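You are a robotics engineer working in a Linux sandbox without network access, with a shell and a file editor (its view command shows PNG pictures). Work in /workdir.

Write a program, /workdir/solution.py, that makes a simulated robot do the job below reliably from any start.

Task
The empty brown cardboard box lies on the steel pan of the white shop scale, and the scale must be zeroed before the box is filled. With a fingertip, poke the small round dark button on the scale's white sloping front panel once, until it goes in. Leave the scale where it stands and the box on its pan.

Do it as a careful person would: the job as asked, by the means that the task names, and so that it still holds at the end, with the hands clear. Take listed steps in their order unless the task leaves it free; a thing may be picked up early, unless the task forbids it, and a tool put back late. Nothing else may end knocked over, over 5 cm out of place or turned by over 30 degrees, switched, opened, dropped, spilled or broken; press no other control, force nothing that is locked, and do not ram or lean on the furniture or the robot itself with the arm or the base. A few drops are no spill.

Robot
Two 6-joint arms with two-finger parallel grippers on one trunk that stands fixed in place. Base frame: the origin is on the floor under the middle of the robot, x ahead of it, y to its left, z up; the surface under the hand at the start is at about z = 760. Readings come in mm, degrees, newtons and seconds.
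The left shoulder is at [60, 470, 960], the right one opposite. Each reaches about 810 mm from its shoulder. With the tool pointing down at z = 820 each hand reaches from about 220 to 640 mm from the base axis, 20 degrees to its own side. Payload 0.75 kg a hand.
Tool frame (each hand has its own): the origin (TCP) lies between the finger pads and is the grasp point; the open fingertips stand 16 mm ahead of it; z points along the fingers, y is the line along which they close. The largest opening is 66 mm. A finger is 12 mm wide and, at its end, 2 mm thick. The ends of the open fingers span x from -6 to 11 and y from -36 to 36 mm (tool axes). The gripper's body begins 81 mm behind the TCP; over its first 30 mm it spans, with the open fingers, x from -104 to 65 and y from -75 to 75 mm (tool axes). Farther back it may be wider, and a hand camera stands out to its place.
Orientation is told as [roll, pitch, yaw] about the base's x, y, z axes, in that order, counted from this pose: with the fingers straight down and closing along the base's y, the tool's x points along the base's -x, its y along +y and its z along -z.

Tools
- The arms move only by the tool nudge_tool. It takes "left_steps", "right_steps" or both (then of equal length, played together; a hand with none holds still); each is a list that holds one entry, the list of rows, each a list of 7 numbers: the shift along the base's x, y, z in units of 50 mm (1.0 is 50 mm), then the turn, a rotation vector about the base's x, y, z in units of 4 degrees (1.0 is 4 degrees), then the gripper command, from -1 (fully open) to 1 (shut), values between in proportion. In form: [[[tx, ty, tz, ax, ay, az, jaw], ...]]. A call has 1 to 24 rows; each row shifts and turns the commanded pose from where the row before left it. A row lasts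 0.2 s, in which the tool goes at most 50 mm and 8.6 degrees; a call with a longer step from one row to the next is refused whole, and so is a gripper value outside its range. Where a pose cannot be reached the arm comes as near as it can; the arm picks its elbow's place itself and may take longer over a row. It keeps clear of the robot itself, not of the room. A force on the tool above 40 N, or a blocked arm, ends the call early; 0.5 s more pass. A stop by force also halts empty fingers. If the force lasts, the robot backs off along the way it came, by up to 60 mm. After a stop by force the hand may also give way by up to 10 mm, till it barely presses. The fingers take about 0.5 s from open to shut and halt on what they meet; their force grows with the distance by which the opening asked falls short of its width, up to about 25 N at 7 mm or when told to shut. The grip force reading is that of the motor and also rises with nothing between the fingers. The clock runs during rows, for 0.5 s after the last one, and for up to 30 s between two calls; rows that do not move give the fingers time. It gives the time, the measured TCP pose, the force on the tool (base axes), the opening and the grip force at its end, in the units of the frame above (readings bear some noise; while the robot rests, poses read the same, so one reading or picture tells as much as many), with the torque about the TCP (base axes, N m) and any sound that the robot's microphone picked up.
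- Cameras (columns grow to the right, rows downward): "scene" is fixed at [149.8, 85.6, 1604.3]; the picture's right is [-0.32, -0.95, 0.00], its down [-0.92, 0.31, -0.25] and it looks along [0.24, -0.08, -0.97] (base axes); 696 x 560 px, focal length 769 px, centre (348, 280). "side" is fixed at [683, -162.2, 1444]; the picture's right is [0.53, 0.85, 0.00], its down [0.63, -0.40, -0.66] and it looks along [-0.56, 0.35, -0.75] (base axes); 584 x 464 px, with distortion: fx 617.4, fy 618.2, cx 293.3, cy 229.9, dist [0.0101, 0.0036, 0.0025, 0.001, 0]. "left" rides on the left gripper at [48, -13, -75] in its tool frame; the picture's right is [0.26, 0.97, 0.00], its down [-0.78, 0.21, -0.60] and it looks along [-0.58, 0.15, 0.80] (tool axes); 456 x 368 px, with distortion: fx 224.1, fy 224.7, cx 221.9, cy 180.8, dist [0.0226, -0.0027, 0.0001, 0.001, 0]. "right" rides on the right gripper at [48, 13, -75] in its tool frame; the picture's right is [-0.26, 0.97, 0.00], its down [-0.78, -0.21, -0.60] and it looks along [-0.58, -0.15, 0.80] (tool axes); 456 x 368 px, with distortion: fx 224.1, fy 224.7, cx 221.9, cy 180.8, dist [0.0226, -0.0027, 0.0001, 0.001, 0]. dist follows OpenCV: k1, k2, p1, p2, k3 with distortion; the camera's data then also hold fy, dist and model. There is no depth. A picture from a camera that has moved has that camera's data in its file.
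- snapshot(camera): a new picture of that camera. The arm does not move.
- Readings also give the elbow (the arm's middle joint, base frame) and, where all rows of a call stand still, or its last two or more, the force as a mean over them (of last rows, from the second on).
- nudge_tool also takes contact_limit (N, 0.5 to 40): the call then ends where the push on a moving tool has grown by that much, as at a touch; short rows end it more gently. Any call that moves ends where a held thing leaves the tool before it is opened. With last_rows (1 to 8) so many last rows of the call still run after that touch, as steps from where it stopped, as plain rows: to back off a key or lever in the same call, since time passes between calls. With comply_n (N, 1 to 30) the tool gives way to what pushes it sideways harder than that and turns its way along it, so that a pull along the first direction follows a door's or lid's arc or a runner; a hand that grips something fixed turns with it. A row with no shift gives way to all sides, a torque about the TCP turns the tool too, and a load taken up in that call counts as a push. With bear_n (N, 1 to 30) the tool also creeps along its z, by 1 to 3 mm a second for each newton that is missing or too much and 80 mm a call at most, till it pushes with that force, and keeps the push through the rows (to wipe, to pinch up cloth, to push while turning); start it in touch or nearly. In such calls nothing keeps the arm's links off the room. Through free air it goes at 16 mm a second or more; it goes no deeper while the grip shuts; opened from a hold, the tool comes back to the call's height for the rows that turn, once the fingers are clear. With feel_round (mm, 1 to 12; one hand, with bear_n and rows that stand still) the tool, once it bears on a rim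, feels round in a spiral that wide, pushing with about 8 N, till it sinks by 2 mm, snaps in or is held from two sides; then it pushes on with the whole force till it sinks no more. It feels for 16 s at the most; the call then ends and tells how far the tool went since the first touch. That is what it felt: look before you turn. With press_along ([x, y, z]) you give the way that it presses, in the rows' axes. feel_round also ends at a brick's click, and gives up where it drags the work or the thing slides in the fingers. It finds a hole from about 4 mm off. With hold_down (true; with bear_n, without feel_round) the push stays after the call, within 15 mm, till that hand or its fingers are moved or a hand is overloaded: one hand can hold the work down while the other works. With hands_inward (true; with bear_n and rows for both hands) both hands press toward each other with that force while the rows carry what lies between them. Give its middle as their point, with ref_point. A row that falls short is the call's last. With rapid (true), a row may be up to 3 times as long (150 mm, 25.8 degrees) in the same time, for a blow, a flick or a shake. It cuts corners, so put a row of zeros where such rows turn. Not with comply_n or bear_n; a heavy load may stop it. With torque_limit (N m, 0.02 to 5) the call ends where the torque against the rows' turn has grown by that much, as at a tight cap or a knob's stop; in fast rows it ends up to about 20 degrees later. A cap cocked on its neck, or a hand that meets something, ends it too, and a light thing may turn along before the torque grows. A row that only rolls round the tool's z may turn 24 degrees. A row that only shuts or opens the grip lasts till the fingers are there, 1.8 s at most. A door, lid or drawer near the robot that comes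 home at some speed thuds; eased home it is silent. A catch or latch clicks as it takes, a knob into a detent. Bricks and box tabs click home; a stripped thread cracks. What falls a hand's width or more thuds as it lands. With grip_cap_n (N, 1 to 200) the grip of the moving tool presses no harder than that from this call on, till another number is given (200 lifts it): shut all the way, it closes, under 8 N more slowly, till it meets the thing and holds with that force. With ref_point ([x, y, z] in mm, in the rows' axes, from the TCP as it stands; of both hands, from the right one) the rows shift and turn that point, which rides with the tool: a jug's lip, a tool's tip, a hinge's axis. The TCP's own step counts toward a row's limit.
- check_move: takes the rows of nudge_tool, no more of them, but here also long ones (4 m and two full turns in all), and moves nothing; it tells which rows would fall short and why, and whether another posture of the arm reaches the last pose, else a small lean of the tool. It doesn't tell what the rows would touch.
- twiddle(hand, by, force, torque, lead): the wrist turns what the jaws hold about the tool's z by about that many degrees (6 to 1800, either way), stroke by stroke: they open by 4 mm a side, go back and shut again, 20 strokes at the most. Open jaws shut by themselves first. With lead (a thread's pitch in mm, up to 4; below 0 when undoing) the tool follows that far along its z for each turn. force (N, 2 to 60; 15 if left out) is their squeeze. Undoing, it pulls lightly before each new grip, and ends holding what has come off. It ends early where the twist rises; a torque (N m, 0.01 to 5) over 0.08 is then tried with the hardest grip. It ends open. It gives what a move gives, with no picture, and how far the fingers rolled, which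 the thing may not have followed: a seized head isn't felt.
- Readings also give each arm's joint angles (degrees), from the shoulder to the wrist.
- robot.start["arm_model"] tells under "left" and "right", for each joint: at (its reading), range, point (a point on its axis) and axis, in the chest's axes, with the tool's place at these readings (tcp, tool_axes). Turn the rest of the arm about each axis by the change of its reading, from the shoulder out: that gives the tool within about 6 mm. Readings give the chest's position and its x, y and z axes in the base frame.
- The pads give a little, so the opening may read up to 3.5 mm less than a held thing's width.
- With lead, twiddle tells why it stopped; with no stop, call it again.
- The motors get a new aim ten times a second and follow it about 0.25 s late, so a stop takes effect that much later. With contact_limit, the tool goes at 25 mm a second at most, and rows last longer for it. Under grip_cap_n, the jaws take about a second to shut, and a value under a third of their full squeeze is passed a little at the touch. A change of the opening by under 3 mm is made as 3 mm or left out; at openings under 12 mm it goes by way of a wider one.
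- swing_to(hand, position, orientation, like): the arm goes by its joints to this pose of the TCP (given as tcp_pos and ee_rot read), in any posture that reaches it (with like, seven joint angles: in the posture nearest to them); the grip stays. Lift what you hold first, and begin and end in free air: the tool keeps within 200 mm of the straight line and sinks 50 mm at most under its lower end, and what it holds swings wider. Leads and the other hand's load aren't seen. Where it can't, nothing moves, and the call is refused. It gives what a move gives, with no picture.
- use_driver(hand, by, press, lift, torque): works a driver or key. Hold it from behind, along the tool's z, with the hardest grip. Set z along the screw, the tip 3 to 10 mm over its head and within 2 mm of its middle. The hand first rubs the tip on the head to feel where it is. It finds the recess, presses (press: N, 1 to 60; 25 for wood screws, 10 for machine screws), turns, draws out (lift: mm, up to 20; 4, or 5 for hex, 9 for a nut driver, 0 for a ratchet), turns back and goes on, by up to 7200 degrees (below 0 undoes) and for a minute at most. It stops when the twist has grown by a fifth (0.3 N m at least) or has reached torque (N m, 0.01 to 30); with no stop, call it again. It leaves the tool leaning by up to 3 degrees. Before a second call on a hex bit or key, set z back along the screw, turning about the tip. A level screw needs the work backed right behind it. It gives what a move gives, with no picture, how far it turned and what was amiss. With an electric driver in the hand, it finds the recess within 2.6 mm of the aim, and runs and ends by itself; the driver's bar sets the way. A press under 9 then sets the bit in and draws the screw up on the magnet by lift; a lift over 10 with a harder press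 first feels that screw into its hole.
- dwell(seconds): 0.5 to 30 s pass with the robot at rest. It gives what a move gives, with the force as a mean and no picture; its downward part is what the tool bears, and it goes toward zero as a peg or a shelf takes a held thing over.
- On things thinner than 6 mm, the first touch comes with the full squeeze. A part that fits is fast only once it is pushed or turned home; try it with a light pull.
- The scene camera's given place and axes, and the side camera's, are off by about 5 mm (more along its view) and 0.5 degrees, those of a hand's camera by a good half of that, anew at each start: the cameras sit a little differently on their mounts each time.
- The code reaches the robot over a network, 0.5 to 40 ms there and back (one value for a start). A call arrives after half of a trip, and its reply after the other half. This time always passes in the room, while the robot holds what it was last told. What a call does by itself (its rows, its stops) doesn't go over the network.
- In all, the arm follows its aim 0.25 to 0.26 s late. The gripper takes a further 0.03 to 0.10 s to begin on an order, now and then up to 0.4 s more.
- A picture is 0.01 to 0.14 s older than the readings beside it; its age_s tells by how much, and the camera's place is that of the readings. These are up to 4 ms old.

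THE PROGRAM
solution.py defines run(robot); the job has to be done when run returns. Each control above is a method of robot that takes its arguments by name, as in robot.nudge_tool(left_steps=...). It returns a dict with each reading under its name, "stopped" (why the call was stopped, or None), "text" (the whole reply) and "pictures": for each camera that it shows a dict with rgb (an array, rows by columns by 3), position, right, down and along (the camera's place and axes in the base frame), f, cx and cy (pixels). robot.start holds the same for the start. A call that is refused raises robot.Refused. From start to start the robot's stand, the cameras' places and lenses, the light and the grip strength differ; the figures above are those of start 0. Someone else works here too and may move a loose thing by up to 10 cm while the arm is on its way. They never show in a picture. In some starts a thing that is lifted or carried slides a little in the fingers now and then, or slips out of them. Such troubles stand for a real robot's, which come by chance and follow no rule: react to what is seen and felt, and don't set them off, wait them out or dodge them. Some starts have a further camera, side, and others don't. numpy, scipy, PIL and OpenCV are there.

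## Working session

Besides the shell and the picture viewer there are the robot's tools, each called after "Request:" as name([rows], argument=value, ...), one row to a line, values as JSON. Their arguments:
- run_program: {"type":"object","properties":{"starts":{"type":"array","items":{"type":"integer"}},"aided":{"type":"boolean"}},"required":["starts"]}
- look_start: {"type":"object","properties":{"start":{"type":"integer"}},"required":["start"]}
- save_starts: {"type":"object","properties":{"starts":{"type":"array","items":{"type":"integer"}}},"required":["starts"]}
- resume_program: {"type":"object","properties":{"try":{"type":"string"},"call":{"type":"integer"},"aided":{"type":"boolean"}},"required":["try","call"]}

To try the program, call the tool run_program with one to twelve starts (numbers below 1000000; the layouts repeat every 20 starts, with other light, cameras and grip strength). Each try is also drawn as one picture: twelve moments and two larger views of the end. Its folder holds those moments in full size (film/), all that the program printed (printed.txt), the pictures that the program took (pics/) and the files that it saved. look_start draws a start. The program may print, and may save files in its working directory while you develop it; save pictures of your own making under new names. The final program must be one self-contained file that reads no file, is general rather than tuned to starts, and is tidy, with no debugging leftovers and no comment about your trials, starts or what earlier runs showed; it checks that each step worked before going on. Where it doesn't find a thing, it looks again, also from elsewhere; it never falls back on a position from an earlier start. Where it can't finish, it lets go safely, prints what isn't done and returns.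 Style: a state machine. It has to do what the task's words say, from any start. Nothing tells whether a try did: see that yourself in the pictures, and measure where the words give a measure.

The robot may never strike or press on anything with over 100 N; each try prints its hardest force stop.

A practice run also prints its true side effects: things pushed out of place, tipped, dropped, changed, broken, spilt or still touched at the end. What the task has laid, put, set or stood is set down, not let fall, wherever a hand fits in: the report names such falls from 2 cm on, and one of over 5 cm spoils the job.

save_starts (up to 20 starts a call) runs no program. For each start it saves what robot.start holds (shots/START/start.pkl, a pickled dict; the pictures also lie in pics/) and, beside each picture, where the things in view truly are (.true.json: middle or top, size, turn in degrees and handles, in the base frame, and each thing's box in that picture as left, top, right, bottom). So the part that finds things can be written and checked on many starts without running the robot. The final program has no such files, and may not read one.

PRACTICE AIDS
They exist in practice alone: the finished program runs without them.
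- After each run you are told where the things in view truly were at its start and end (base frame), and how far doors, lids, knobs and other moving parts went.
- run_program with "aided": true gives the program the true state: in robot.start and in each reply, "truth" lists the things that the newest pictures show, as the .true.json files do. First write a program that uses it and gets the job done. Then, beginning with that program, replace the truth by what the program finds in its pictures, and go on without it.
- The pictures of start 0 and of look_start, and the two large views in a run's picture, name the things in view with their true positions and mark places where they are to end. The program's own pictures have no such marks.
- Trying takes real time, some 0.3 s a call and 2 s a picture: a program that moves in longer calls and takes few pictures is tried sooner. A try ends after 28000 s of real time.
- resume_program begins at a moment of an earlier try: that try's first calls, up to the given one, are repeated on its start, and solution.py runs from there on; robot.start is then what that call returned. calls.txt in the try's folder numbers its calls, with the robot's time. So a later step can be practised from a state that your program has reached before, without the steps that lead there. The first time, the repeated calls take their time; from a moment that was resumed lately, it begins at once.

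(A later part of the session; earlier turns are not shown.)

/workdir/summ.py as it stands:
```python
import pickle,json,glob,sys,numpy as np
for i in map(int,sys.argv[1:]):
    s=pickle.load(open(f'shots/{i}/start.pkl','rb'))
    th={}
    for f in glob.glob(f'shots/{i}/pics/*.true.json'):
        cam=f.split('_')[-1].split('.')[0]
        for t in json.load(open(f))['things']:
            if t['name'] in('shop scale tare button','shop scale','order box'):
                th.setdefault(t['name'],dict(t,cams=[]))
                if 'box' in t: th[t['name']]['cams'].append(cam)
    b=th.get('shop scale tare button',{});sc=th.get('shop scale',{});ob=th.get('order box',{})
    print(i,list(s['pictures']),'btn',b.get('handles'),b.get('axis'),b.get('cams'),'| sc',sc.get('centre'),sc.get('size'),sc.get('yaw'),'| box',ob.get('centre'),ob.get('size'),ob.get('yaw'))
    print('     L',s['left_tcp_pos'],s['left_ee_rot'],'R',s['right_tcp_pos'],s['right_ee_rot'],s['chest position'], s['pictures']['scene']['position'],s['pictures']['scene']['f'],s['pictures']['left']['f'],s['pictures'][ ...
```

```bash
cd /workdir; cat > vis.py <<'E'
import cv2
import numpy as np
from scipy.ndimage import gaussian_filter1d, map_coordinates

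BUTTON_RADIUS = 9.0


def unit(v):
    v = np.asarray(v, float)
    return v / np.linalg.norm(v, axis=-1, keepdims=True)


class View:
    """A picture with its camera model."""

    def __init__(self, picture):
        self.rgb = np.asarray(picture["rgb"], np.float32)
        self.gray = self.rgb.mean(axis=2)
        self.origin = np.asarray(picture["position"], float)
        self.axes = np.array([picture[k] for k in ("right", "down", "along")], float)
        self.f = float(picture["f"])
        self.matrix = np.array([[self.f, 0, picture["cx"]],
                                [0, picture.get("fy", self.f), picture["cy"]],
                                [0, 0, 1]], float)
        self.dist = np.asarray(picture.get("dist", np.zeros(5)), float)

    def rays(self, pixels):
        """Unit vectors, in base axes, through these pixels."""
        pixels = np.asarray(pixels, float).reshape(-1, 1, 2)
        flat = cv2.undistortPoints(pixels, self.matrix, self.dist).reshape(-1, 2)
        return unit(np.c_[flat, np.ones(len(flat))] @ self.axes)

    def project(self, points):
        """Pixels at which these base-frame points show."""
        local = (np.asarray(points, float).reshape(-1, 3) - self.origin) @ self.axes.T
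        zero = np.zeros(3)
        return cv2.projectPoints(local, zero, zero, self.matrix, self.dist)[0].reshape(-1, 2)

    def sample(self, image, pixels):
        return map_coordinates(image, [pixels[..., 1], pixels[..., 0]], order=1, mode="nearest")


SPOKES = np.linspace(0, 2 * np.pi, 48, endpoint=False)


def ellipse_points(ellipse, scales):
    """Pixels on scaled copies of an ellipse, as [spoke, scale, xy]."""
    (x, y), (w, h), angle = ellipse
    c, s = np.cos(np.radians(angle)), np.sin(np.radians(angle))
    rim = np.c_[w / 2 * np.cos(SPOKES), h / 2 * np.sin(SPOKES)] @ [[c, s], [-s, c]]
    return np.array([x, y]) + rim[:, None, :] * np.asarray(scales)[None, :, None]


def ellipse_misfit(ellipse, points):
    """Rough distance of points from an ellipse, in pixels."""
    (x, y), (w, h), angle = ellipse
    c, s = np.cos(np.radians(angle)), np.sin(np.radians(angle))
    local = (points - [x, y]) @ [[c, -s], [s, c]] / [w / 2, h / 2]
    return np.abs(np.linalg.norm(local, axis=1) - 1) * (w + h) / 4


def dark_blobs(view, smallest, largest):
    """Ellipses round the compact dark patches of a picture, at several grey levels."""
    smooth = cv2.GaussianBlur(view.gray, (0, 0), 0.7)
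    blobs = []
    for level in range(40, 240, 20):
        mask = (smooth < level).astype(np.uint8)
        contours, tree = cv2.findContours(mask, cv2.RETR_CCOMP, cv2.CHAIN_APPROX_NONE)
        for k, contour in enumerate(contours):
            if tree[0, k, 3] >= 0 or not 2 * smallest <= len(contour) <= 8 * largest:
                continue
            hull = cv2.convexHull(contour)
            if len(hull) < 6:
                continue
            (x, y), (w, h), angle = cv2.fitEllipse(hull)
            w, h = w + 1, h + 1
            if not (smallest <= max(w, h) <= largest and min(w, h) > 0.35 * max(w, h)):
                continue
            if all(np.hypot(x - b[0][0], y - b[0][1]) + abs(w + h - sum(b[1])) / 2 > 0.12 * h for b in blobs):
                blobs.append(((x, y), (w, h), angle))
    return blobs


def trace_rim(view, ellipse):
    """Fits an ellipse to the dark-to-light edge near a first guess; also gives the edge points on it."""
    scales = np.linspace(0.6, 1.5, 46)
    root = np.sqrt(view.gray)
    for _ in range(2):
        grid = ellipse_points(ellipse, scales)
        rise = gaussian_filter1d(view.sample(root, grid), 2.0, axis=1, order=1, mode="nearest")
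        edge = grid[np.arange(len(SPOKES)), rise.argmax(axis=1)].astype(np.float32)
        keep = np.ones(len(edge), bool)
        for share in (85, 70, 70):
            misfit = ellipse_misfit(ellipse, edge)
            keep = misfit <= np.percentile(misfit, share)
            ellipse = cv2.fitEllipse(edge[keep])
            if not 2 < min(ellipse[1]) <= max(ellipse[1]) < 200:
                return None, None
    return ellipse, edge[ellipse_misfit(ellipse, edge) < 0.3 + 0.025 * max(ellipse[1])]


def find_buttons(view, nearest, farthest):
    """Dark discs with a light mark on a white ground, best first, each placed by its apparent size."""
    width = 2 * BUTTON_RADIUS * view.f
    found = []
    for blob in dark_blobs(view, width / farthest, width / nearest):
        ground = view.sample(view.gray, ellipse_points(blob, [1.4, 1.7]))
        if np.median(ground) < 60 or np.percentile(ground, 25) < 0.5 * np.median(ground):
            continue
        ellipse, edge = trace_rim(view, blob)
        if ellipse is None or len(edge) < 0.7 * len(SPOKES):
            continue
        ring = ellipse_points(ellipse, [1.4, 1.7, 2.0])
        ground = view.sample(view.gray, ring)
        colour = np.array([np.median(view.sample(view.rgb[..., c], ring)) for c in range(3)])
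        rim = np.median(view.sample(view.gray, ellipse_points(ellipse, [0.7, 0.8, 0.9])))
        mark = np.percentile(view.sample(view.gray, ellipse_points(ellipse, [0.1, 0.25, 0.4])), 90)
        white = np.median(ground)
        even = np.mean(ground > 0.5 * (white + rim))
        tint = 1 - colour.min() / colour.max()
        ray = view.rays([ellipse[0]])[0]
        side = unit(np.cross(ray, view.axes[1]))
        rays = view.rays(ellipse_points(ellipse, [1.0]))
        flat = 1000 * np.c_[rays @ side, rays @ np.cross(ray, side)] / (rays @ ray)[:, None]
        e2 = cv2.fitEllipse(flat.astype(np.float32))
        reach = 2000 * BUTTON_RADIUS / max(e2[1])
        found.append(dict(pixel=np.array(ellipse[0]), ray=ray, reach=reach, point=view.origin + reach * ray, ax=e2[1], ellipse=ellipse,
                          fit=len(edge) / len(SPOKES), white=white, even=even, tint=tint, rim=rim / white, mark=(mark - rim) / white))
    return found
E
cat > t1.py <<'E'
import pickle,json,glob,os,time,numpy as np,vis
R=[];t0=time.time();n=0
for i in sorted(map(int,os.listdir('shots'))):
    if not os.path.exists(f'shots/{i}/start.pkl'): continue
    s=pickle.load(open(f'shots/{i}/start.pkl','rb'))
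    for cam,p in s['pictures'].items():
        tb=[t for t in json.load(open(f'shots/{i}/pics/000_{cam}.true.json'))['things'] if 'tare' in t['name'] and 'box' in t]
        v=vis.View(p); n+=1
        F=vis.find_buttons(v,*((400,1400) if cam in('scene','side') else (80,500)))
        hit=False
        for f in F:
            ok=False;d=np.nan
            if tb:
                b=tb[0]['box'];ok=b[0]<f['pixel'][0]<b[2] and b[1]<f['pixel'][1]<b[3]
                d=np.linalg.norm(np.array(tb[0]['handles'][0])-v.origin)
            hit|=ok
            R.append((i,cam,ok,f,d,tb[0] if tb else None))
        if tb and not hit: print('miss',i,cam,tb[0]['box'])
print((time.time()-t0)/n,'s per picture')
for cam in('scene','side','left','right'):
    T=[r for r in R if r[1]==cam and r[2]]
    print(cam,len(T))
    for k in('fit','white','even','tint','rim','mark'): print('  ',k,np.round(np.percentile([r[3][k] for r in T],[0,5,50,95,100]),2))
    print('   diam',np.round(np.percentile([18*r[4]/r[3]['reach'] for r in T],[0,5,50,95,100]),2))
Fp=[r for r in R if not r[2]]
print(len(Fp))
for r in Fp:
    f=r[3]
    if f['even']>0.75 and f['rim']<0.75 and f['mark']>0.03: print(r[0],r[1],np.round(f['pixel']),np.round(f['point']),{k:round(float(f[k]),2) for k in('fit','white','even','tint','rim','mark')})
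E
python3 t1.py; python3 summ.py 20 22 23 24 1040 1041 1042 1043 | cut -c1-230
```

```text
miss 6 right [340, 102, 356, 114]
miss 6 left [89, 109, 105, 120]
miss 7 left [113, 182, 124, 194]
miss 13 left [58, 127, 73, 133]
miss 14 left [39, 118, 56, 125]
miss 17 side [253, 330, 262, 337]
miss 18 left [73, 122, 87, 126]
miss 20 right [350, 107, 370, 115]
miss 29 side [320, 377, 335, 386]
miss 33 right [406, 107, 428, 123]
miss 36 left [17, 108, 35, 115]
miss 37 left [63, 103, 84, 114]
miss 38 right [304, 173, 314, 184]
miss 1040 left [100, 113, 116, 123]
miss 1043 left [91, 91, 105, 100]
miss 1047 right [322, 196, 330, 206]
miss 1050 left [128, 189, 138, 198]
miss 1052 right [314, 160, 320, 168]
miss 1056 left [26, 106, 45, 115]
0.09026942787499263 s per picture
scene 167
   fit [0.71 0.79 1.   1.   1.  ]
   white [146.37 186.38 223.23 252.1  254.78]
   even [0.78 0.89 1.   1.   1.  ]
   tint [0.   0.01 0.04 0.09 0.11]
   rim [0.22 0.25 0.28 0.33 0.37]
   mark [-0.02  0.67  0.81  0.92  0.98]
   diam [11.63 16.8  17.56 18.1  21.15]
side 150
   fit [0.71 0.75 1.   1.   1.  ]
   white [174.75 216.72 251.6  254.82 254.94]
   even [0.74 0.81 1.   1.   1.  ]
   tint [0.   0.   0.01 0.08 0.13]
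   rim [0.23 0.25 0.36 0.45 0.7 ]
   mark [-0.12  0.21  0.52  0.67  0.71]
   diam [ 8.76 12.66 17.48 17.97 18.61]
left 52
   fit [0.77 0.88 1.   1.   1.  ]
   white [201.91 202.18 231.19 253.77 253.92]
   even [0.77 0.86 1.   1.   1.  ]
   tint [0.   0.   0.03 0.07 0.11]
   rim [0.25 0.25 0.3  0.46 0.47]
   mark [-0.06  0.4   0.65  0.8   0.81]
   diam [13.97 16.57 17.38 17.98 18.35]
right 26
   fit [0.71 0.85 1.   1.   1.  ]
   white [208.98 210.57 253.55 254.78 254.83]
   even [0.69 0.74 1.   1.   1.  ]
   tint [0.   0.   0.   0.02 0.02]
   rim [0.27 0.27 0.42 0.61 0.62]
   mark [-0.06  0.22  0.47  0.69  0.7 ]
   diam [10.55 16.41 17.4  17.97 18.01]
944
0 scene [196.   7.] [ 535.   85. 1064.] {'fit': 0.88, 'white': 250.53, 'even': 0.82, 'tint': 0.02, 'rim': 0.25, 'mark': 0.77}
0 scene [691.   4.] [ 827. -886.  212.] {'fit': 0.71, 'white': 107.65, 'even': 0.87, 'tint': 0.02, 'rim': 0.44, 'mark': 0.41}
0 scene [ 8. 49.] [805. 334. 710.] {'fit': 0.75, 'white': 186.78, 'even': 0.97, 'tint': 0.23, 'rim': 0.71, 'mark': 0.21}
0 scene [ 8. 49.] [805. 334. 710.] {'fit': 0.83, 'white': 186.24, 'even': 0.98, 'tint': 0.23, 'rim': 0.68, 'mark': 0.24}
0 scene [196.   7.] [ 538.   85. 1060.] {'fit': 0.75, 'white': 250.33, 'even': 0.84, 'tint': 0.02, 'rim': 0.25, 'mark': 0.76}
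0 right [  4. 175.] [ 411. -614.  775.] {'fit': 0.71, 'white': 90.58, 'even': 0.78, 'tint': 0.38, 'rim': 0.67, 'mark': 0.22}
0 right [112.  97.] [ 322. -302.  832.] {'fit': 0.71, 'white': 84.99, 'even': 0.99, 'tint': 0.38, 'rim': 0.71, 'mark': 0.26}
0 left [219. 330.] [806. 309. 907.] {'fit': 0.75, 'white': 109.76, 'even': 0.98, 'tint': 0.22, 'rim': 0.68, 'mark': 0.33}
0 side [ -2. 191.] [-220. -192.  703.] {'fit': 0.81, 'white': 71.45, 'even': 0.78, 'tint': 0.06, 'rim': 0.36, 'mark': 0.09}
0 side [552. 137.] [276. 549. 842.] {'fit': 0.75, 'white': 64.4, 'even': 0.97, 'tint': 0.05, 'rim': 0.73, 'mark': 0.08}
0 side [463. 430.] [582.  52. 993.] {'fit': 0.71, 'white': 234.13, 'even': 0.85, 'tint': 0.03, 'rim': 0.33, 'mark': 0.64}
0 side [ 32. 229.] [-620. -171.  213.] {'fit': 0.88, 'white': 142.77, 'even': 0.99, 'tint': 0.06, 'rim': 0.34, 'mark': 0.03}
1 scene [162.  21.] [ 617.   70. 1063.] {'fit': 0.83, 'white': 253.62, 'even': 0.83, 'tint': 0.01, 'rim': 0.23, 'mark': 0.77}
1 side [163. 127.] [ 388. -355.  932.] {'fit': 0.81, 'white': 58.58, 'even': 0.91, 'tint': 0.5, 'rim': 0.59, 'mark': 0.08}
2 scene [317.  39.] [ 515.   74. 1076.] {'fit': 0.73, 'white': 247.53, 'even': 0.81, 'tint': 0.07, 'rim': 0.34, 'mark': 0.66}
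2 scene [317.  39.] [ 516.   74. 1074.] {'fit': 0.75, 'white': 247.66, 'even': 0.82, 'tint': 0.07, 'rim': 0.34, 'mark': 0.66}
2 left [221. 341.] [845. 335. 933.] {'fit': 0.71, 'white': 126.7, 'even': 0.97, 'tint': 0.21, 'rim': 0.63, 'mark': 0.41}
2 side [216. 226.] [268.  -8. 935.] {'fit': 0.71, 'white': 91.66, 'even': 0.9, 'tint': 0.01, 'rim': 0.68, 'mark': 0.2}
2 side [233. 212.] [227.  52. 887.] {'fit': 0.73, 'white': 89.17, 'even': 0.92, 'tint': 0.01, 'rim': 0.71, 'mark': 0.15}
3 scene [226.  22.] [ 524.   81. 1043.] {'fit': 0.77, 'white': 169.33, 'even': 0.84, 'tint': 0.02, 'rim': 0.25, 'mark': 0.77}
3 scene [60. 79.] [765. 375. 654.] {'fit': 0.77, 'white': 126.3, 'even': 1.0, 'tint': 0.25, 'rim': 0.66, 'mark': 0.22}
3 scene [63. 35.] [827. 368. 674.] {'fit': 0.79, 'white': 126.21, 'even': 1.0, 'tint': 0.25, 'rim': 0.65, 'mark': 0.26}
3 scene [61. 79.] [711. 346. 725.] {'fit': 0.71, 'white': 126.37, 'even': 1.0, 'tint': 0.25, 'rim': 0.72, 'mark': 0.17}
3 scene [64. 35.] [819. 364. 683.] {'fit': 0.81, 'white': 126.19, 'even': 1.0, 'tint': 0.25, 'rim': 0.67, 'mark': 0.25}
3 side [104.  54.] [ 142. -385.  948.] {'fit': 0.83, 'white': 149.97, 'even': 0.92, 'tint': 0.12, 'rim': 0.63, 'mark': 0.26}
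3 side [104.  54.] [ 135. -393.  941.] {'fit': 0.79, 'white': 150.35, 'even': 0.92, 'tint': 0.11, 'rim': 0.64, 'mark': 0.26}
4 scene [663. 181.] [ 315.  110. 1198.] {'fit': 0.79, 'white': 76.46, 'even': 0.81, 'tint': 0.1, 'rim': 0.53, 'mark': 0.17}
4 scene [337. 524.] [ 630.    6. -108.] {'fit': 0.81, 'white': 134.07, 'even': 0.99, 'tint': 0.3, 'rim': 0.64, 'mark': 0.18}
4 left [223. 360.] [ 617.  231. 1005.] {'fit': 0.71, 'white': 127.82, 'even': 0.89, 'tint': 0.01, 'rim': 0.72, 'mark': 0.17}
4 left [207. 361.] [894. 268. 930.] {'fit': 0.71, 'white': 128.81, 'even': 1.0, 'tint': 0.28, 'rim': 0.65, 'mark': 0.31}
5 scene [282.  86.] [688.  88. 819.] {'fit': 0.77, 'white': 254.77, 'even': 0.84, 'tint': 0.0, 'rim': 0.29, 'mark': 0.71}
5 scene [278.  37.] [668.  84. 929.] {'fit': 0.79, 'white': 254.36, 'even': 0.78, 'tint': 0.01, 'rim': 0.28, 'mark': 0.72}
5 scene [276.  38.] [ 565.   80. 1047.] {'fit': 0.9, 'white': 254.4, 'even': 0.82, 'tint': 0.01, 'rim': 0.27, 'mark': 0.73}
5 scene [278.  72.] [ 516.   80. 1062.] {'fit': 0.71, 'white': 254.54, 'even': 0.87, 'tint': 0.0, 'rim': 0.32, 'mark': 0.48}
6 left [227. 327.] [867. 312. 888.] {'fit': 0.71, 'white': 109.22, 'even': 0.99, 'tint': 0.32, 'rim': 0.54, 'mark': 0.03}
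6 side [ 27. 296.] [668. 172. 844.] {'fit': 0.79, 'white': 74.34, 'even': 0.97, 'tint': 0.4, 'rim': 0.53, 'mark': 0.04}
6 side [582.  33.] [  495. -1094.  1108.] {'fit': 0.71, 'white': 239.12, 'even': 0.88, 'tint': 0.0, 'rim': 0.47, 'mark': 0.2}
7 left [224. 362.] [880. 297. 929.] {'fit': 0.75, 'white': 115.97, 'even': 0.99, 'tint': 0.17, 'rim': 0.58, 'mark': 0.48}
7 side [ 81. 158.] [ 449. -294. 1041.] {'fit': 0.75, 'white': 99.65, 'even': 0.96, 'tint': 0.36, 'rim': 0.68, 'mark': 0.17}
7 side [209.  62.] [ -38. -383.  917.] {'fit': 0.71, 'white': 99.2, 'even': 0.8, 'tint': 0.04, 'rim': 0.72, 'mark': 0.21}
7 side [194. 429.] [ 741.  125. 1036.] {'fit': 0.71, 'white': 242.55, 'even': 0.76, 'tint': 0.03, 'rim': 0.64, 'mark': 0.34}
7 side [203. 415.] [ 734.  138. 1073.] {'fit': 0.75, 'white': 253.24, 'even': 0.94, 'tint': 0.01, 'rim': 0.63, 'mark': 0.25}
7 side [183. 445.] [ 765.  129. 1047.] {'fit': 0.83, 'white': 253.68, 'even': 0.89, 'tint': 0.01, 'rim': 0.62, 'mark': 0.35}
7 side [211. 403.] [ 709.  129. 1048.] {'fit': 0.71, 'white': 253.07, 'even': 0.85, 'tint': 0.01, 'rim': 0.68, 'mark': 0.28}
8 scene [136. 145.] [888. 386. 352.] {'fit': 0.71, 'white': 74.26, 'even': 0.99, 'tint': 0.06, 'rim': 0.52, 'mark': 0.22}
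8 scene [253.  73.] [ 511.   82. 1058.] {'fit': 0.71, 'white': 238.97, 'even': 0.84, 'tint': 0.05, 'rim': 0.33, 'mark': 0.67}
8 scene [254.  21.] [ 565.   82. 1056.] {'fit': 0.96, 'white': 235.9, 'even': 0.84, 'tint': 0.05, 'rim': 0.29, 'mark': 0.74}
8 scene [253.  72.] [ 505.   81. 1066.] {'fit': 0.71, 'white': 239.06, 'even': 0.82, 'tint': 0.05, 'rim': 0.33, 'mark': 0.67}
8 scene [87. 73.] [792. 360. 694.] {'fit': 0.79, 'white': 191.95, 'even': 1.0, 'tint': 0.27, 'rim': 0.69, 'mark': 0.24}
8 scene [91. 29.] [892. 372. 665.] {'fit': 0.9, 'white': 190.41, 'even': 1.0, 'tint': 0.27, 'rim': 0.69, 'mark': 0.26}
8 scene [254.  22.] [ 569.   82. 1050.] {'fit': 0.79, 'white': 235.63, 'even': 0.82, 'tint': 0.05, 'rim': 0.31, 'mark': 0.72}
8 side [120.  87.] [-377. -385.  537.] {'fit': 0.75, 'white': 224.68, 'even': 0.98, 'tint': 0.02, 'rim': 0.61, 'mark': 0.11}
9 scene [290.  32.] [ 484.   62. 1056.] {'fit': 0.73, 'white': 254.67, 'even': 0.9, 'tint': 0.0, 'rim': 0.31, 'mark': 0.56}
9 scene [131.  22.] [753. 355. 662.] {'fit': 0.81, 'white': 193.82, 'even': 1.0, 'tint': 0.22, 'rim': 0.71, 'mark': 0.24}
9 scene [288.  47.] [ 474.   63. 1050.] {'fit': 0.71, 'white': 254.53, 'even': 0.83, 'tint': 0.0, 'rim': 0.34, 'mark': 0.66}
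9 left [122. 285.] [806.  41. 804.] {'fit': 0.73, 'white': 245.63, 'even': 0.81, 'tint': 0.04, 'rim': 0.7, 'mark': 0.06}
9 side [266.  91.] [ -4. 255. 948.] {'fit': 0.71, 'white': 92.47, 'even': 0.92, 'tint': 0.03, 'rim': 0.35, 'mark': 0.38}
9 side [268.  94.] [ 202.   67. 1055.] {'fit': 0.75, 'white': 93.47, 'even': 0.9, 'tint': 0.04, 'rim': 0.54, 'mark': 0.28}
9 side [559. 334.] [505. 302. 737.] {'fit': 0.75, 'white': 212.23, 'even': 0.84, 'tint': 0.04, 'rim': 0.35, 'mark': 0.67}
9 side [289.  88.] [ 279.   23. 1095.] {'fit': 0.81, 'white': 90.33, 'even': 0.76, 'tint': 0.03, 'rim': 0.66, 'mark': 0.2}
10 left [211. 360.] [883. 274. 913.] {'fit': 0.73, 'white': 137.71, 'even': 0.99, 'tint': 0.28, 'rim': 0.68, 'mark': 0.21}
10 side [ 84. 345.] [727.  -1. 839.] {'fit': 0.94, 'white': 245.82, 'even': 0.87, 'tint': 0.0, 'rim': 0.52, 'mark': 0.42}
10 side [ 84. 345.] [727.  -9. 832.] {'fit': 0.9, 'white': 245.58, 'even': 0.87, 'tint': 0.0, 'rim': 0.52, 'mark': 0.42}
10 side [119. 333.] [676.  19. 859.] {'fit': 0.71, 'white': 245.75, 'even': 0.92, 'tint': 0.0, 'rim': 0.58, 'mark': 0.23}
10 side [119. 333.] [675.  18. 857.] {'fit': 0.73, 'white': 245.63, 'even': 0.91, 'tint': 0.0, 'rim': 0.59, 'mark': 0.22}
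11 left [216. 351.] [829. 328. 933.] {'fit': 0.73, 'white': 105.82, 'even': 0.99, 'tint': 0.25, 'rim': 0.59, 'mark': 0.46}
11 side [ 98. 161.] [ 314. -452.  789.] {'fit': 0.71, 'white': 116.9, 'even': 0.92, 'tint': 0.36, 'rim': 0.53, 'mark': 0.1}
11 side [361. 287.] [363. 147. 990.] {'fit': 0.81, 'white': 162.87, 'even': 0.82, 'tint': 0.02, 'rim': 0.58, 'mark': 0.3}
11 side [ 95. 462.] [596. -25. 743.] {'fit': 0.71, 'white': 254.03, 'even': 0.76, 'tint': 0.0, 'rim': 0.67, 'mark': 0.34}
12 scene [504. 370.] [ 390. -155.  739.] {'fit': 0.77, 'white': 141.82, 'even': 0.79, 'tint': 0.02, 'rim': 0.53, 'mark': 0.18}
12 left [212. 339.] [854. 307. 894.] {'fit': 0.75, 'white': 115.98, 'even': 0.98, 'tint': 0.23, 'rim': 0.61, 'mark': 0.41}
12 left [228. 250.] [809. 337. 700.] {'fit': 0.88, 'white': 193.03, 'even': 1.0, 'tint': 0.21, 'rim': 0.7, 'mark': 0.21}
12 side [578.  29.] [  549. -1098.  1099.] {'fit': 0.81, 'white': 241.88, 'even': 0.98, 'tint': 0.01, 'rim': 0.43, 'mark': 0.2}
12 side [323.  20.] [ 522. -191. 1198.] {'fit': 0.73, 'white': 214.85, 'even': 0.85, 'tint': 0.14, 'rim': 0.73, 'mark': 0.15}
13 scene [478.  33.] [855. 122. 573.] {'fit': 0.75, 'white': 254.19, 'even': 0.8, 'tint': 0.0, 'rim': 0.3, 'mark': 0.68}
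13 scene [483.  13.] [ 559.   72. 1054.] {'fit': 0.71, 'white': 253.11, 'even': 0.78, 'tint': 0.0, 'rim': 0.29, 'mark': 0.71}
13 side [154. 421.] [ 698.  125. 1032.] {'fit': 0.83, 'white': 254.2, 'even': 0.88, 'tint': 0.0, 'rim': 0.51, 'mark': 0.46}
13 side [161. 415.] [ 692.  139. 1063.] {'fit': 0.71, 'white': 242.73, 'even': 0.76, 'tint': 0.0, 'rim': 0.55, 'mark': 0.32}
13 side [168. 408.] [ 677.  128. 1037.] {'fit': 0.75, 'white': 239.27, 'even': 0.78, 'tint': 0.0, 'rim': 0.54, 'mark': 0.43}
13 side [174. 402.] [ 674.  144. 1075.] {'fit': 0.71, 'white': 241.51, 'even': 0.77, 'tint': 0.01, 'rim': 0.59, 'mark': 0.33}
13 side [181. 396.] [ 664.  142. 1071.] {'fit': 0.73, 'white': 254.3, 'even': 0.92, 'tint': 0.0, 'rim': 0.55, 'mark': 0.32}
13 side [190. 387.] [ 646.  137. 1059.] {'fit': 0.71, 'white': 254.14, 'even': 0.86, 'tint': 0.0, 'rim': 0.57, 'mark': 0.39}
13 side [154. 421.] [ 698.  126. 1033.] {'fit': 0.81, 'white': 254.17, 'even': 0.89, 'tint': 0.0, 'rim': 0.51, 'mark': 0.46}
14 scene [178.  87.] [ 564.   96. 1062.] {'fit': 0.85, 'white': 254.09, 'even': 0.84, 'tint': 0.01, 'rim': 0.25, 'mark': 0.74}
14 side [529. 130.] [185. 339. 944.] {'fit': 0.73, 'white': 86.98, 'even': 0.78, 'tint': 0.01, 'rim': 0.53, 'mark': 0.2}
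14 side [537. 230.] [204. 398. 765.] {'fit': 0.75, 'white': 104.72, 'even': 0.96, 'tint': 0.01, 'rim': 0.72, 'mark': 0.09}
15 scene [154. 153.] [803.  62. 700.] {'fit': 0.71, 'white': 254.58, 'even': 0.83, 'tint': 0.0, 'rim': 0.41, 'mark': 0.59}
15 scene [148. 140.] [898.  55. 618.] {'fit': 0.75, 'white': 254.01, 'even': 0.8, 'tint': 0.0, 'rim': 0.34, 'mark': 0.64}
15 scene [128. 111.] [ 559.   93. 1054.] {'fit': 0.79, 'white': 254.07, 'even': 0.9, 'tint': 0.0, 'rim': 0.34, 'mark': 0.66}
15 scene [144. 142.] [ 517.   94. 1059.] {'fit': 0.71, 'white': 254.27, 'even': 0.94, 'tint': 0.0, 'rim': 0.41, 'mark': 0.49}
15 right [ 20. 201.] [ 359. -254.  926.] {'fit': 0.73, 'white': 140.61, 'even': 0.79, 'tint': 0.37, 'rim': 0.56, 'mark': 0.16}
15 left [231. 259.] [818. 348. 744.] {'fit': 0.92, 'white': 204.63, 'even': 1.0, 'tint': 0.23, 'rim': 0.74, 'mark': 0.2}
16 scene [325.  43.] [ 556.   67. 1056.] {'fit': 0.77, 'white': 250.66, 'even': 0.83, 'tint': 0.03, 'rim': 0.19, 'mark': 0.8}
16 scene [179.  38.] [891. 364. 679.] {'fit': 0.85, 'white': 188.68, 'even': 1.0, 'tint': 0.19, 'rim': 0.59, 'mark': 0.33}
16 scene [179.  38.] [868. 352. 704.] {'fit': 0.83, 'white': 188.82, 'even': 1.0, 'tint': 0.19, 'rim': 0.61, 'mark': 0.31}
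16 right [140. 370.] [ 448. -244. 1085.] {'fit': 0.79, 'white': 77.1, 'even': 0.78, 'tint': 0.37, 'rim': 0.3, 'mark': 0.29}
16 right [238.  -4.] [211. -94. 917.] {'fit': 0.71, 'white': 103.73, 'even': 0.81, 'tint': 0.04, 'rim': 0.43, 'mark': 0.06}
16 left [224. 319.] [882. 307. 857.] {'fit': 0.75, 'white': 115.43, 'even': 0.98, 'tint': 0.23, 'rim': 0.64, 'mark': 0.43}
16 side [237.  91.] [ 144.   52. 1003.] {'fit': 0.73, 'white': 106.05, 'even': 0.88, 'tint': 0.01, 'rim': 0.67, 'mark': 0.21}
17 scene [294.  42.] [ 555.   64. 1061.] {'fit': 0.83, 'white': 252.51, 'even': 0.84, 'tint': 0.01, 'rim': 0.21, 'mark': 0.75}
17 left [230. 325.] [593. 251. 985.] {'fit': 0.77, 'white': 117.79, 'even': 0.83, 'tint': 0.06, 'rim': 0.73, 'mark': 0.25}
17 left [230. 325.] [592. 251. 986.] {'fit': 0.79, 'white': 116.56, 'even': 0.86, 'tint': 0.06, 'rim': 0.72, 'mark': 0.26}
17 side [151. 163.] [ 453. -211. 1050.] {'fit': 0.75, 'white': 89.37, 'even': 0.82, 'tint': 0.34, 'rim': 0.6, 'mark': 0.38}
17 side [182. 415.] [ 713.  131. 1017.] {'fit': 0.88, 'white': 253.73, 'even': 0.83, 'tint': 0.01, 'rim': 0.46, 'mark': 0.53}
17 side [209. 390.] [ 673.  133. 1021.] {'fit': 0.73, 'white': 254.26, 'even': 0.92, 'tint': 0.0, 'rim': 0.47, 'mark': 0.38}
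17 side [182. 415.] [ 713.  131. 1017.] {'fit': 0.81, 'white': 253.56, 'even': 0.83, 'tint': 0.01, 'rim': 0.46, 'mark': 0.52}
17 side [219. 380.] [ 658.  136. 1025.] {'fit': 0.73, 'white': 254.39, 'even': 0.84, 'tint': 0.0, 'rim': 0.52, 'mark': 0.44}
< truncated lines 161-269 >
...8.54, 'even': 1.0, 'tint': 0.22, 'rim': 0.69, 'mark': 0.28}
38 side [  6. 423.] [ 256. -292.  805.] {'fit': 0.71, 'white': 97.44, 'even': 0.92, 'tint': 0.35, 'rim': 0.47, 'mark': 0.23}
38 side [584. 348.] [507. 461. 606.] {'fit': 0.81, 'white': 252.67, 'even': 0.76, 'tint': 0.02, 'rim': 0.41, 'mark': 0.25}
38 side [585. 348.] [535. 369. 686.] {'fit': 0.85, 'white': 252.67, 'even': 0.78, 'tint': 0.02, 'rim': 0.41, 'mark': 0.24}
39 scene [212.  61.] [ 566.   89. 1054.] {'fit': 0.81, 'white': 241.58, 'even': 0.89, 'tint': 0.01, 'rim': 0.31, 'mark': 0.68}
39 scene [ 30. 110.] [866. 337. 701.] {'fit': 0.83, 'white': 193.06, 'even': 1.0, 'tint': 0.21, 'rim': 0.73, 'mark': 0.21}
39 side [146. 134.] [117. -60. 956.] {'fit': 0.73, 'white': 61.79, 'even': 1.0, 'tint': 0.03, 'rim': 0.36, 'mark': 0.09}
1040 scene [624. 337.] [  63.  757. -281.] {'fit': 0.92, 'white': 86.29, 'even': 1.0, 'tint': 0.03, 'rim': 0.42, 'mark': 0.26}
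1040 side [216. 417.] [523. 146. 818.] {'fit': 0.9, 'white': 100.0, 'even': 1.0, 'tint': 0.4, 'rim': 0.2, 'mark': 0.03}
1040 side [166. 130.] [ 393. -166. 1107.] {'fit': 0.77, 'white': 87.39, 'even': 0.82, 'tint': 0.4, 'rim': 0.49, 'mark': 0.51}
1040 side [117. 374.] [622.  64. 908.] {'fit': 0.9, 'white': 254.69, 'even': 0.88, 'tint': 0.0, 'rim': 0.52, 'mark': 0.48}
1040 side [150. 356.] [576.  77. 922.] {'fit': 0.71, 'white': 254.37, 'even': 0.94, 'tint': 0.0, 'rim': 0.54, 'mark': 0.38}
1040 side [150. 356.] [582.  93. 940.] {'fit': 0.73, 'white': 254.26, 'even': 0.94, 'tint': 0.0, 'rim': 0.54, 'mark': 0.38}
1040 side [117. 374.] [622.  65. 908.] {'fit': 0.73, 'white': 254.42, 'even': 0.86, 'tint': 0.0, 'rim': 0.54, 'mark': 0.46}
1041 scene [120. 405.] [537. 312. 447.] {'fit': 0.71, 'white': 72.1, 'even': 0.98, 'tint': 0.06, 'rim': 0.71, 'mark': 0.15}
1041 scene [ 89. 101.] [ 584.   86. 1094.] {'fit': 0.71, 'white': 248.8, 'even': 0.9, 'tint': 0.04, 'rim': 0.28, 'mark': 0.64}
1041 scene [63. 64.] [ 634.   85. 1074.] {'fit': 0.88, 'white': 249.21, 'even': 0.82, 'tint': 0.03, 'rim': 0.25, 'mark': 0.77}
1042 left [238. 343.] [740. 279. 979.] {'fit': 0.73, 'white': 119.24, 'even': 0.97, 'tint': 0.19, 'rim': 0.66, 'mark': 0.46}
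1043 scene [494.  38.] [ 483.   64. 1070.] {'fit': 0.71, 'white': 254.69, 'even': 0.89, 'tint': 0.0, 'rim': 0.27, 'mark': 0.65}
1043 side [  6. 322.] [ 689. -119.  759.] {'fit': 0.79, 'white': 254.11, 'even': 0.76, 'tint': 0.0, 'rim': 0.45, 'mark': 0.52}
1044 scene [ 53. 421.] [ 212. -479.  308.] {'fit': 0.75, 'white': 111.79, 'even': 0.95, 'tint': 0.04, 'rim': 0.26, 'mark': 0.07}
1044 scene [ 56. 420.] [ 289. -303.  798.] {'fit': 0.73, 'white': 111.97, 'even': 0.88, 'tint': 0.03, 'rim': 0.34, 'mark': 0.24}
1044 left [195. 339.] [895. 293. 937.] {'fit': 0.77, 'white': 116.53, 'even': 0.96, 'tint': 0.26, 'rim': 0.53, 'mark': 0.09}
1045 right [158. 264.] [ 377. -174. 1047.] {'fit': 0.71, 'white': 109.76, 'even': 0.92, 'tint': 0.4, 'rim': 0.61, 'mark': 0.45}
1045 left [227. 322.] [613. 278. 993.] {'fit': 0.9, 'white': 124.77, 'even': 0.88, 'tint': 0.1, 'rim': 0.72, 'mark': 0.19}
1046 right [ 60. 181.] [ 299. -279.  994.] {'fit': 0.73, 'white': 100.0, 'even': 0.77, 'tint': 0.41, 'rim': 0.58, 'mark': 0.32}
1046 left [248. 238.] [706. 327. 747.] {'fit': 0.81, 'white': 215.43, 'even': 1.0, 'tint': 0.24, 'rim': 0.73, 'mark': 0.2}
1046 side [229.  62.] [ 103.  132. 1026.] {'fit': 0.73, 'white': 88.88, 'even': 0.99, 'tint': 0.04, 'rim': 0.58, 'mark': 0.2}
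1046 side [556. 328.] [537. 290. 724.] {'fit': 0.75, 'white': 254.75, 'even': 0.85, 'tint': 0.0, 'rim': 0.34, 'mark': 0.63}
1046 side [230.  64.] [ 206.   39. 1089.] {'fit': 0.77, 'white': 88.16, 'even': 0.81, 'tint': 0.03, 'rim': 0.71, 'mark': 0.12}
1046 side [248.  55.] [ 182.   88. 1074.] {'fit': 0.71, 'white': 88.13, 'even': 0.86, 'tint': 0.03, 'rim': 0.73, 'mark': 0.1}
1046 side [558. 325.] [559. 140. 877.] {'fit': 0.71, 'white': 254.56, 'even': 0.89, 'tint': 0.0, 'rim': 0.38, 'mark': 0.57}
1047 scene [682.  41.] [1024.  545.  278.] {'fit': 1.0, 'white': 173.69, 'even': 0.99, 'tint': 0.23, 'rim': 0.19, 'mark': 0.04}
1047 scene [685.  42.] [832. 362. 678.] {'fit': 0.77, 'white': 174.43, 'even': 1.0, 'tint': 0.23, 'rim': 0.67, 'mark': 0.22}
1048 scene [455. 175.] [747.  21. 552.] {'fit': 0.73, 'white': 94.45, 'even': 0.97, 'tint': 0.3, 'rim': 0.66, 'mark': 0.58}
1048 scene [388.  61.] [ 524.   56. 1061.] {'fit': 0.75, 'white': 222.22, 'even': 0.86, 'tint': 0.09, 'rim': 0.35, 'mark': 0.62}
1048 scene [415.  15.] [ 585.   59. 1052.] {'fit': 0.81, 'white': 224.17, 'even': 0.88, 'tint': 0.09, 'rim': 0.27, 'mark': 0.72}
1048 side [119.  11.] [  91. -547.  913.] {'fit': 0.73, 'white': 133.37, 'even': 0.94, 'tint': 0.03, 'rim': 0.56, 'mark': 0.44}
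1048 side [72. 62.] [ 208. -542.  875.] {'fit': 0.77, 'white': 145.74, 'even': 0.99, 'tint': 0.03, 'rim': 0.6, 'mark': 0.17}
1048 side [60. 55.] [ 193. -598.  859.] {'fit': 0.81, 'white': 143.27, 'even': 0.98, 'tint': 0.03, 'rim': 0.7, 'mark': 0.05}
1048 side [71. 62.] [ 229. -505.  900.] {'fit': 0.79, 'white': 145.41, 'even': 0.96, 'tint': 0.03, 'rim': 0.6, 'mark': 0.18}
1049 scene [112.  96.] [ 523.   91. 1043.] {'fit': 0.77, 'white': 253.82, 'even': 0.88, 'tint': 0.01, 'rim': 0.4, 'mark': 0.59}
1049 scene [134. 142.] [ 474.   90. 1037.] {'fit': 0.71, 'white': 253.99, 'even': 0.88, 'tint': 0.0, 'rim': 0.46, 'mark': 0.54}
1049 side [514. 146.] [322. 288. 996.] {'fit': 0.75, 'white': 85.37, 'even': 0.76, 'tint': 0.01, 'rim': 0.41, 'mark': 0.58}
1049 side [515. 440.] [596.  51. 986.] {'fit': 0.71, 'white': 254.78, 'even': 0.92, 'tint': 0.0, 'rim': 0.45, 'mark': 0.51}
1050 scene [627. 461.] [ 196. -508.  251.] {'fit': 0.81, 'white': 90.08, 'even': 0.81, 'tint': 0.07, 'rim': 0.36, 'mark': 0.04}
1050 scene [247. 425.] [171. 143. 400.] {'fit': 0.73, 'white': 82.08, 'even': 0.94, 'tint': 0.06, 'rim': 0.17, 'mark': 0.64}
1050 scene [239. 424.] [ 264.   70. 1115.] {'fit': 0.71, 'white': 80.46, 'even': 0.99, 'tint': 0.07, 'rim': 0.32, 'mark': 0.55}
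1050 side [131. 414.] [ 736.  140. 1013.] {'fit': 0.71, 'white': 247.02, 'even': 0.77, 'tint': 0.01, 'rim': 0.56, 'mark': 0.35}
1050 side [123. 420.] [744. 131. 997.] {'fit': 0.92, 'white': 254.73, 'even': 0.88, 'tint': 0.0, 'rim': 0.54, 'mark': 0.45}
1050 side [163. 388.] [ 686.  133. 1001.] {'fit': 0.71, 'white': 254.27, 'even': 0.82, 'tint': 0.0, 'rim': 0.61, 'mark': 0.37}
1051 scene [115.  72.] [ 564.   86. 1069.] {'fit': 0.83, 'white': 254.84, 'even': 0.85, 'tint': 0.0, 'rim': 0.26, 'mark': 0.74}
1051 right [ 13. 167.] [ 345. -274.  937.] {'fit': 0.73, 'white': 120.61, 'even': 0.9, 'tint': 0.38, 'rim': 0.56, 'mark': 0.11}
1051 right [ 13. 167.] [ 344. -270.  939.] {'fit': 0.71, 'white': 120.72, 'even': 0.87, 'tint': 0.38, 'rim': 0.56, 'mark': 0.14}
1051 side [266. 155.] [141. 120. 872.] {'fit': 0.75, 'white': 101.82, 'even': 0.99, 'tint': 0.0, 'rim': 0.65, 'mark': 0.19}
1051 side [284. 146.] [229.  84. 949.] {'fit': 0.88, 'white': 99.63, 'even': 0.86, 'tint': 0.0, 'rim': 0.75, 'mark': 0.13}
1052 side [126. 411.] [ 686.  128. 1006.] {'fit': 0.85, 'white': 253.31, 'even': 0.88, 'tint': 0.0, 'rim': 0.51, 'mark': 0.44}
1052 side [134. 406.] [ 676.  139. 1027.] {'fit': 0.73, 'white': 238.61, 'even': 0.76, 'tint': 0.01, 'rim': 0.56, 'mark': 0.3}
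1052 side [141. 401.] [662. 121. 992.] {'fit': 0.79, 'white': 237.23, 'even': 0.79, 'tint': 0.01, 'rim': 0.53, 'mark': 0.42}
1052 side [155. 391.] [ 646.  141. 1031.] {'fit': 0.73, 'white': 253.3, 'even': 0.95, 'tint': 0.01, 'rim': 0.56, 'mark': 0.28}
1052 side [141. 401.] [ 664.  131. 1010.] {'fit': 0.85, 'white': 237.76, 'even': 0.77, 'tint': 0.01, 'rim': 0.54, 'mark': 0.41}
1052 side [166. 383.] [ 626.  127. 1004.] {'fit': 0.71, 'white': 253.33, 'even': 0.84, 'tint': 0.01, 'rim': 0.58, 'mark': 0.34}
1052 side [126. 411.] [685. 124. 998.] {'fit': 0.77, 'white': 253.58, 'even': 0.83, 'tint': 0.01, 'rim': 0.53, 'mark': 0.4}
1053 scene [669. 389.] [ 555. -486.  389.] {'fit': 0.75, 'white': 70.08, 'even': 0.99, 'tint': 0.39, 'rim': 0.49, 'mark': 0.52}
1053 scene [ 8. 97.] [ 397.  260. 1135.] {'fit': 0.71, 'white': 59.16, 'even': 0.89, 'tint': 0.01, 'rim': 0.29, 'mark': 0.06}
1053 scene [319.  39.] [ 551.   61. 1069.] {'fit': 0.88, 'white': 247.13, 'even': 0.81, 'tint': 0.02, 'rim': 0.23, 'mark': 0.77}
1053 scene [173.  35.] [871. 351. 716.] {'fit': 0.83, 'white': 184.57, 'even': 1.0, 'tint': 0.24, 'rim': 0.65, 'mark': 0.32}
1053 scene [173.  35.] [873. 352. 713.] {'fit': 0.77, 'white': 184.42, 'even': 1.0, 'tint': 0.24, 'rim': 0.65, 'mark': 0.31}
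1053 left [239. 350.] [836. 311. 967.] {'fit': 0.75, 'white': 116.98, 'even': 0.97, 'tint': 0.23, 'rim': 0.62, 'mark': 0.11}
1053 left [162. 286.] [527. 104. 998.] {'fit': 0.75, 'white': 237.47, 'even': 0.85, 'tint': 0.02, 'rim': 0.7, 'mark': 0.21}
1053 side [ -3. 308.] [686. -22. 837.] {'fit': 0.85, 'white': 243.05, 'even': 0.81, 'tint': 0.02, 'rim': 0.44, 'mark': 0.22}
1053 side [ -7. 308.] [ 548.  165. 1000.] {'fit': 0.81, 'white': 242.86, 'even': 0.81, 'tint': 0.02, 'rim': 0.43, 'mark': 0.22}
1054 scene [287.   5.] [ 557.   80. 1066.] {'fit': 0.79, 'white': 254.94, 'even': 0.84, 'tint': 0.0, 'rim': 0.36, 'mark': 0.59}
1054 scene [286.  25.] [ 482.   75. 1145.] {'fit': 0.71, 'white': 254.87, 'even': 0.9, 'tint': 0.0, 'rim': 0.37, 'mark': 0.63}
1054 scene [287.   5.] [ 562.   80. 1059.] {'fit': 0.77, 'white': 254.91, 'even': 0.83, 'tint': 0.0, 'rim': 0.36, 'mark': 0.59}
1054 side [196. 132.] [ 192.   -2. 1013.] {'fit': 0.75, 'white': 123.98, 'even': 0.87, 'tint': 0.03, 'rim': 0.6, 'mark': 0.24}
1054 side [196. 133.] [ 226.  -23. 1031.] {'fit': 0.81, 'white': 123.56, 'even': 0.78, 'tint': 0.03, 'rim': 0.67, 'mark': 0.19}
1054 side [217. 126.] [ 185.   31. 1008.] {'fit': 0.79, 'white': 122.81, 'even': 0.84, 'tint': 0.03, 'rim': 0.64, 'mark': 0.23}
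1055 scene [493.  78.] [ 598.   45. 1031.] {'fit': 0.79, 'white': 254.2, 'even': 0.9, 'tint': 0.0, 'rim': 0.28, 'mark': 0.72}
1055 scene [465. 104.] [ 551.   42. 1040.] {'fit': 0.73, 'white': 254.45, 'even': 0.94, 'tint': 0.0, 'rim': 0.33, 'mark': 0.57}
1055 scene [368.  40.] [898. 453. 550.] {'fit': 0.71, 'white': 211.44, 'even': 1.0, 'tint': 0.21, 'rim': 0.6, 'mark': 0.33}
1055 scene [369.  40.] [793. 361. 697.] {'fit': 0.83, 'white': 211.36, 'even': 1.0, 'tint': 0.21, 'rim': 0.73, 'mark': 0.2}
1055 scene [402.  12.] [915. 397. 639.] {'fit': 0.85, 'white': 211.73, 'even': 1.0, 'tint': 0.21, 'rim': 0.69, 'mark': 0.28}
1055 scene [402.  12.] [908. 392. 648.] {'fit': 0.83, 'white': 211.76, 'even': 1.0, 'tint': 0.21, 'rim': 0.7, 'mark': 0.27}
1055 right [ 29. 144.] [ 377. -317.  891.] {'fit': 0.73, 'white': 127.38, 'even': 0.98, 'tint': 0.39, 'rim': 0.49, 'mark': 0.14}
1056 left [215. 328.] [829. 309. 881.] {'fit': 0.75, 'white': 107.63, 'even': 1.0, 'tint': 0.27, 'rim': 0.68, 'mark': 0.41}
1057 left [127. 246.] [679.  61. 860.] {'fit': 0.73, 'white': 245.75, 'even': 0.78, 'tint': 0.02, 'rim': 0.71, 'mark': 0.12}
1057 side [104.  74.] [ 349. -334. 1123.] {'fit': 0.79, 'white': 93.94, 'even': 0.93, 'tint': 0.4, 'rim': 0.56, 'mark': 0.11}
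1057 side [151. 429.] [ 702.  129. 1032.] {'fit': 0.85, 'white': 253.78, 'even': 0.85, 'tint': 0.0, 'rim': 0.51, 'mark': 0.46}
1057 side [164. 415.] [ 682.  133. 1040.] {'fit': 0.81, 'white': 237.07, 'even': 0.76, 'tint': 0.01, 'rim': 0.54, 'mark': 0.47}
1057 side [184. 391.] [557. -21. 704.] {'fit': 0.83, 'white': 253.95, 'even': 0.83, 'tint': 0.0, 'rim': 0.54, 'mark': 0.4}
1057 side [186. 393.] [ 645.  130. 1032.] {'fit': 0.73, 'white': 254.03, 'even': 0.89, 'tint': 0.0, 'rim': 0.56, 'mark': 0.39}
1059 scene [199. 505.] [ 252. -248.  764.] {'fit': 0.77, 'white': 126.45, 'even': 0.97, 'tint': 0.05, 'rim': 0.26, 'mark': 0.23}
1059 side [354. 162.] [ -48. -310.  746.] {'fit': 0.71, 'white': 122.18, 'even': 0.86, 'tint': 0.08, 'rim': 0.3, 'mark': 0.39}
1059 side [300. 232.] [339.  42. 991.] {'fit': 0.73, 'white': 167.09, 'even': 0.91, 'tint': 0.07, 'rim': 0.54, 'mark': 0.31}
1059 side [299. 233.] [ 375.   90. 1039.] {'fit': 0.77, 'white': 165.95, 'even': 0.78, 'tint': 0.07, 'rim': 0.65, 'mark': 0.24}
20 ['scene', 'right', 'left', 'side'] btn [[416.0, 20.0, 826.0]] [0.51, 0.0, -0.86] ['side', 'scene', 'right', 'left'] | sc [570.0, 80.0, 970.0] [320.0, 380.0, 420.0] -90.0 | box [590.0, 80.0, 894.0] [234.0, 219.0, 58.0] -90.0
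     L [317.2, 158.0, 1070.9] [0.6, 0.4, -0.1] R [338.4, -96.5, 973.4] [-0.6, 0.6, 0.2] [0.0, 0.1, 960.1] [ 346.7   15.3 1616.9] 769.3 224.1 (368, 456, 3)
22 ['scene', 'right', 'left', 'side'] btn [[466.0, 20.0, 826.0]] [0.51, 0.0, -0.86] ['side', 'scene'] | sc [620.0, 80.0, 970.0] [320.0, 380.0, 420.0] -90.0 | box [640.0, 81.0, 894.0] [234.0, 219.0, 58.0] -90.0
     L [325.2, 140.0, 1040.1] [0.5, 0.5, -0.1] R [330.0, -128.1, 1025.5] [-0.4, 0.4, 0.0] [-0.1, 0.1, 960.0] [ 165.3   -9.9 1599.9] 769.3 224.1 (368, 456, 3)
23 ['scene', 'right', 'left', 'side'] btn [[416.0, 20.0, 826.0]] [0.51, 0.0, -0.86] ['side', 'scene', 'left'] | sc [570.0, 80.0, 970.0] [320.0, 380.0, 420.0] -90.0 | box None None None
     L [355.8, 220.1, 1054.9] [0.5, 0.6, 0.0] R [268.4, -110.0, 1066.6] [-0.8, 0.3, 0.0] [0.1, 0.1, 959.9] [ 146.2  109.5 1606.4] 769.3 224.1 (368, 456, 3)
24 ['scene', 'right', 'left', 'side'] btn [[516.0, 20.0, 826.0]] [0.51, 0.0, -0.86] ['side', 'scene'] | sc [670.0, 80.0, 970.0] [320.0, 380.0, 420.0] -90.0 | box [690.0, 80.0, 894.0] [234.0, 219.0, 58.0] -90.0
     L [388.3, 154.0, 974.0] [0.5, 0.6, 0.0] R [374.7, -186.2, 1000.0] [-0.5, 0.5, 0.0] [0.0, -0.1, 960.0] [ 601.1    2.2 1583.7] 769.3 224.1 (368, 456, 3)
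1040 ['scene', 'right', 'left', 'side'] btn [[416.0, 20.0, 826.0]] [0.51, 0.0, -0.86] ['side', 'scene', 'left'] | sc [570.0, 80.0, 970.0] [320.0, 380.0, 420.0] -90.0 | box [590.0, 81.0, 894.0] [234.0, 219.0, 58.0] -90.0
     L [317.8, 156.8, 1035.1] [0.6, 0.4, -0.1] R [261.2, -125.6, 1082.9] [-0.5, 0.4, 0.0] [-0.2, -0.0, 960.1] [ 504.5  -30.8 1578.1] 769.3 224.1 (368, 456, 3)
1041 ['scene', 'right', 'left', 'side'] btn [[516.0, 20.0, 826.0]] [0.51, 0.0, -0.86] ['side', 'scene'] | sc [670.0, 80.0, 970.0] [320.0, 380.0, 420.0] -90.0 | box [690.0, 81.0, 894.0] [234.0, 219.0, 58.0] -90.0
     L [326.5, 137.9, 1048.3] [0.6, 0.4, -0.1] R [325.6, -139.5, 1004.0] [-0.5, 0.3, 0.0] [-0.2, -0.1, 960.1] [ 269.5   86.8 1606.2] 769.3 224.1 (368, 456, 3)
1042 ['scene', 'right', 'left', 'side'] btn [[466.0, 20.0, 826.0]] [0.51, 0.0, -0.86] ['side', 'scene', 'right', 'left'] | sc [620.0, 80.0, 970.0] [320.0, 380.0, 420.0] -90.0 | box [640.0, 80.0, 894.0] [234.0, 219.0, 58.0] -90.0
     L [264.5, 118.7, 1082.0] [0.5, 0.4, -0.1] R [274.3, -94.8, 1079.6] [-0.4, 0.4, 0.1] [0.1, 0.0, 959.9] [ 492.    -6.5 1599.3] 769.3 224.1 (368, 456, 3)
1043 ['scene', 'right', 'left', 'side'] btn [[416.0, 20.0, 826.0]] [0.51, 0.0, -0.86] ['side', 'scene', 'left'] | sc [570.0, 80.0, 970.0] [320.0, 380.0, 420.0] -90.0 | box [590.0, 80.0, 894.0] [234.0, 219.0, 58.0] -90.0
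     L [304.5, 181.5, 1082.7] [0.5, 0.5, 0.0] R [263.5, -120.3, 1094.9] [-0.5, 0.4, 0.0] [-0.2, 0.0, 959.9] [ 129.6  -40.3 1599.7] 769.3 224.1 (368, 456, 3)
```

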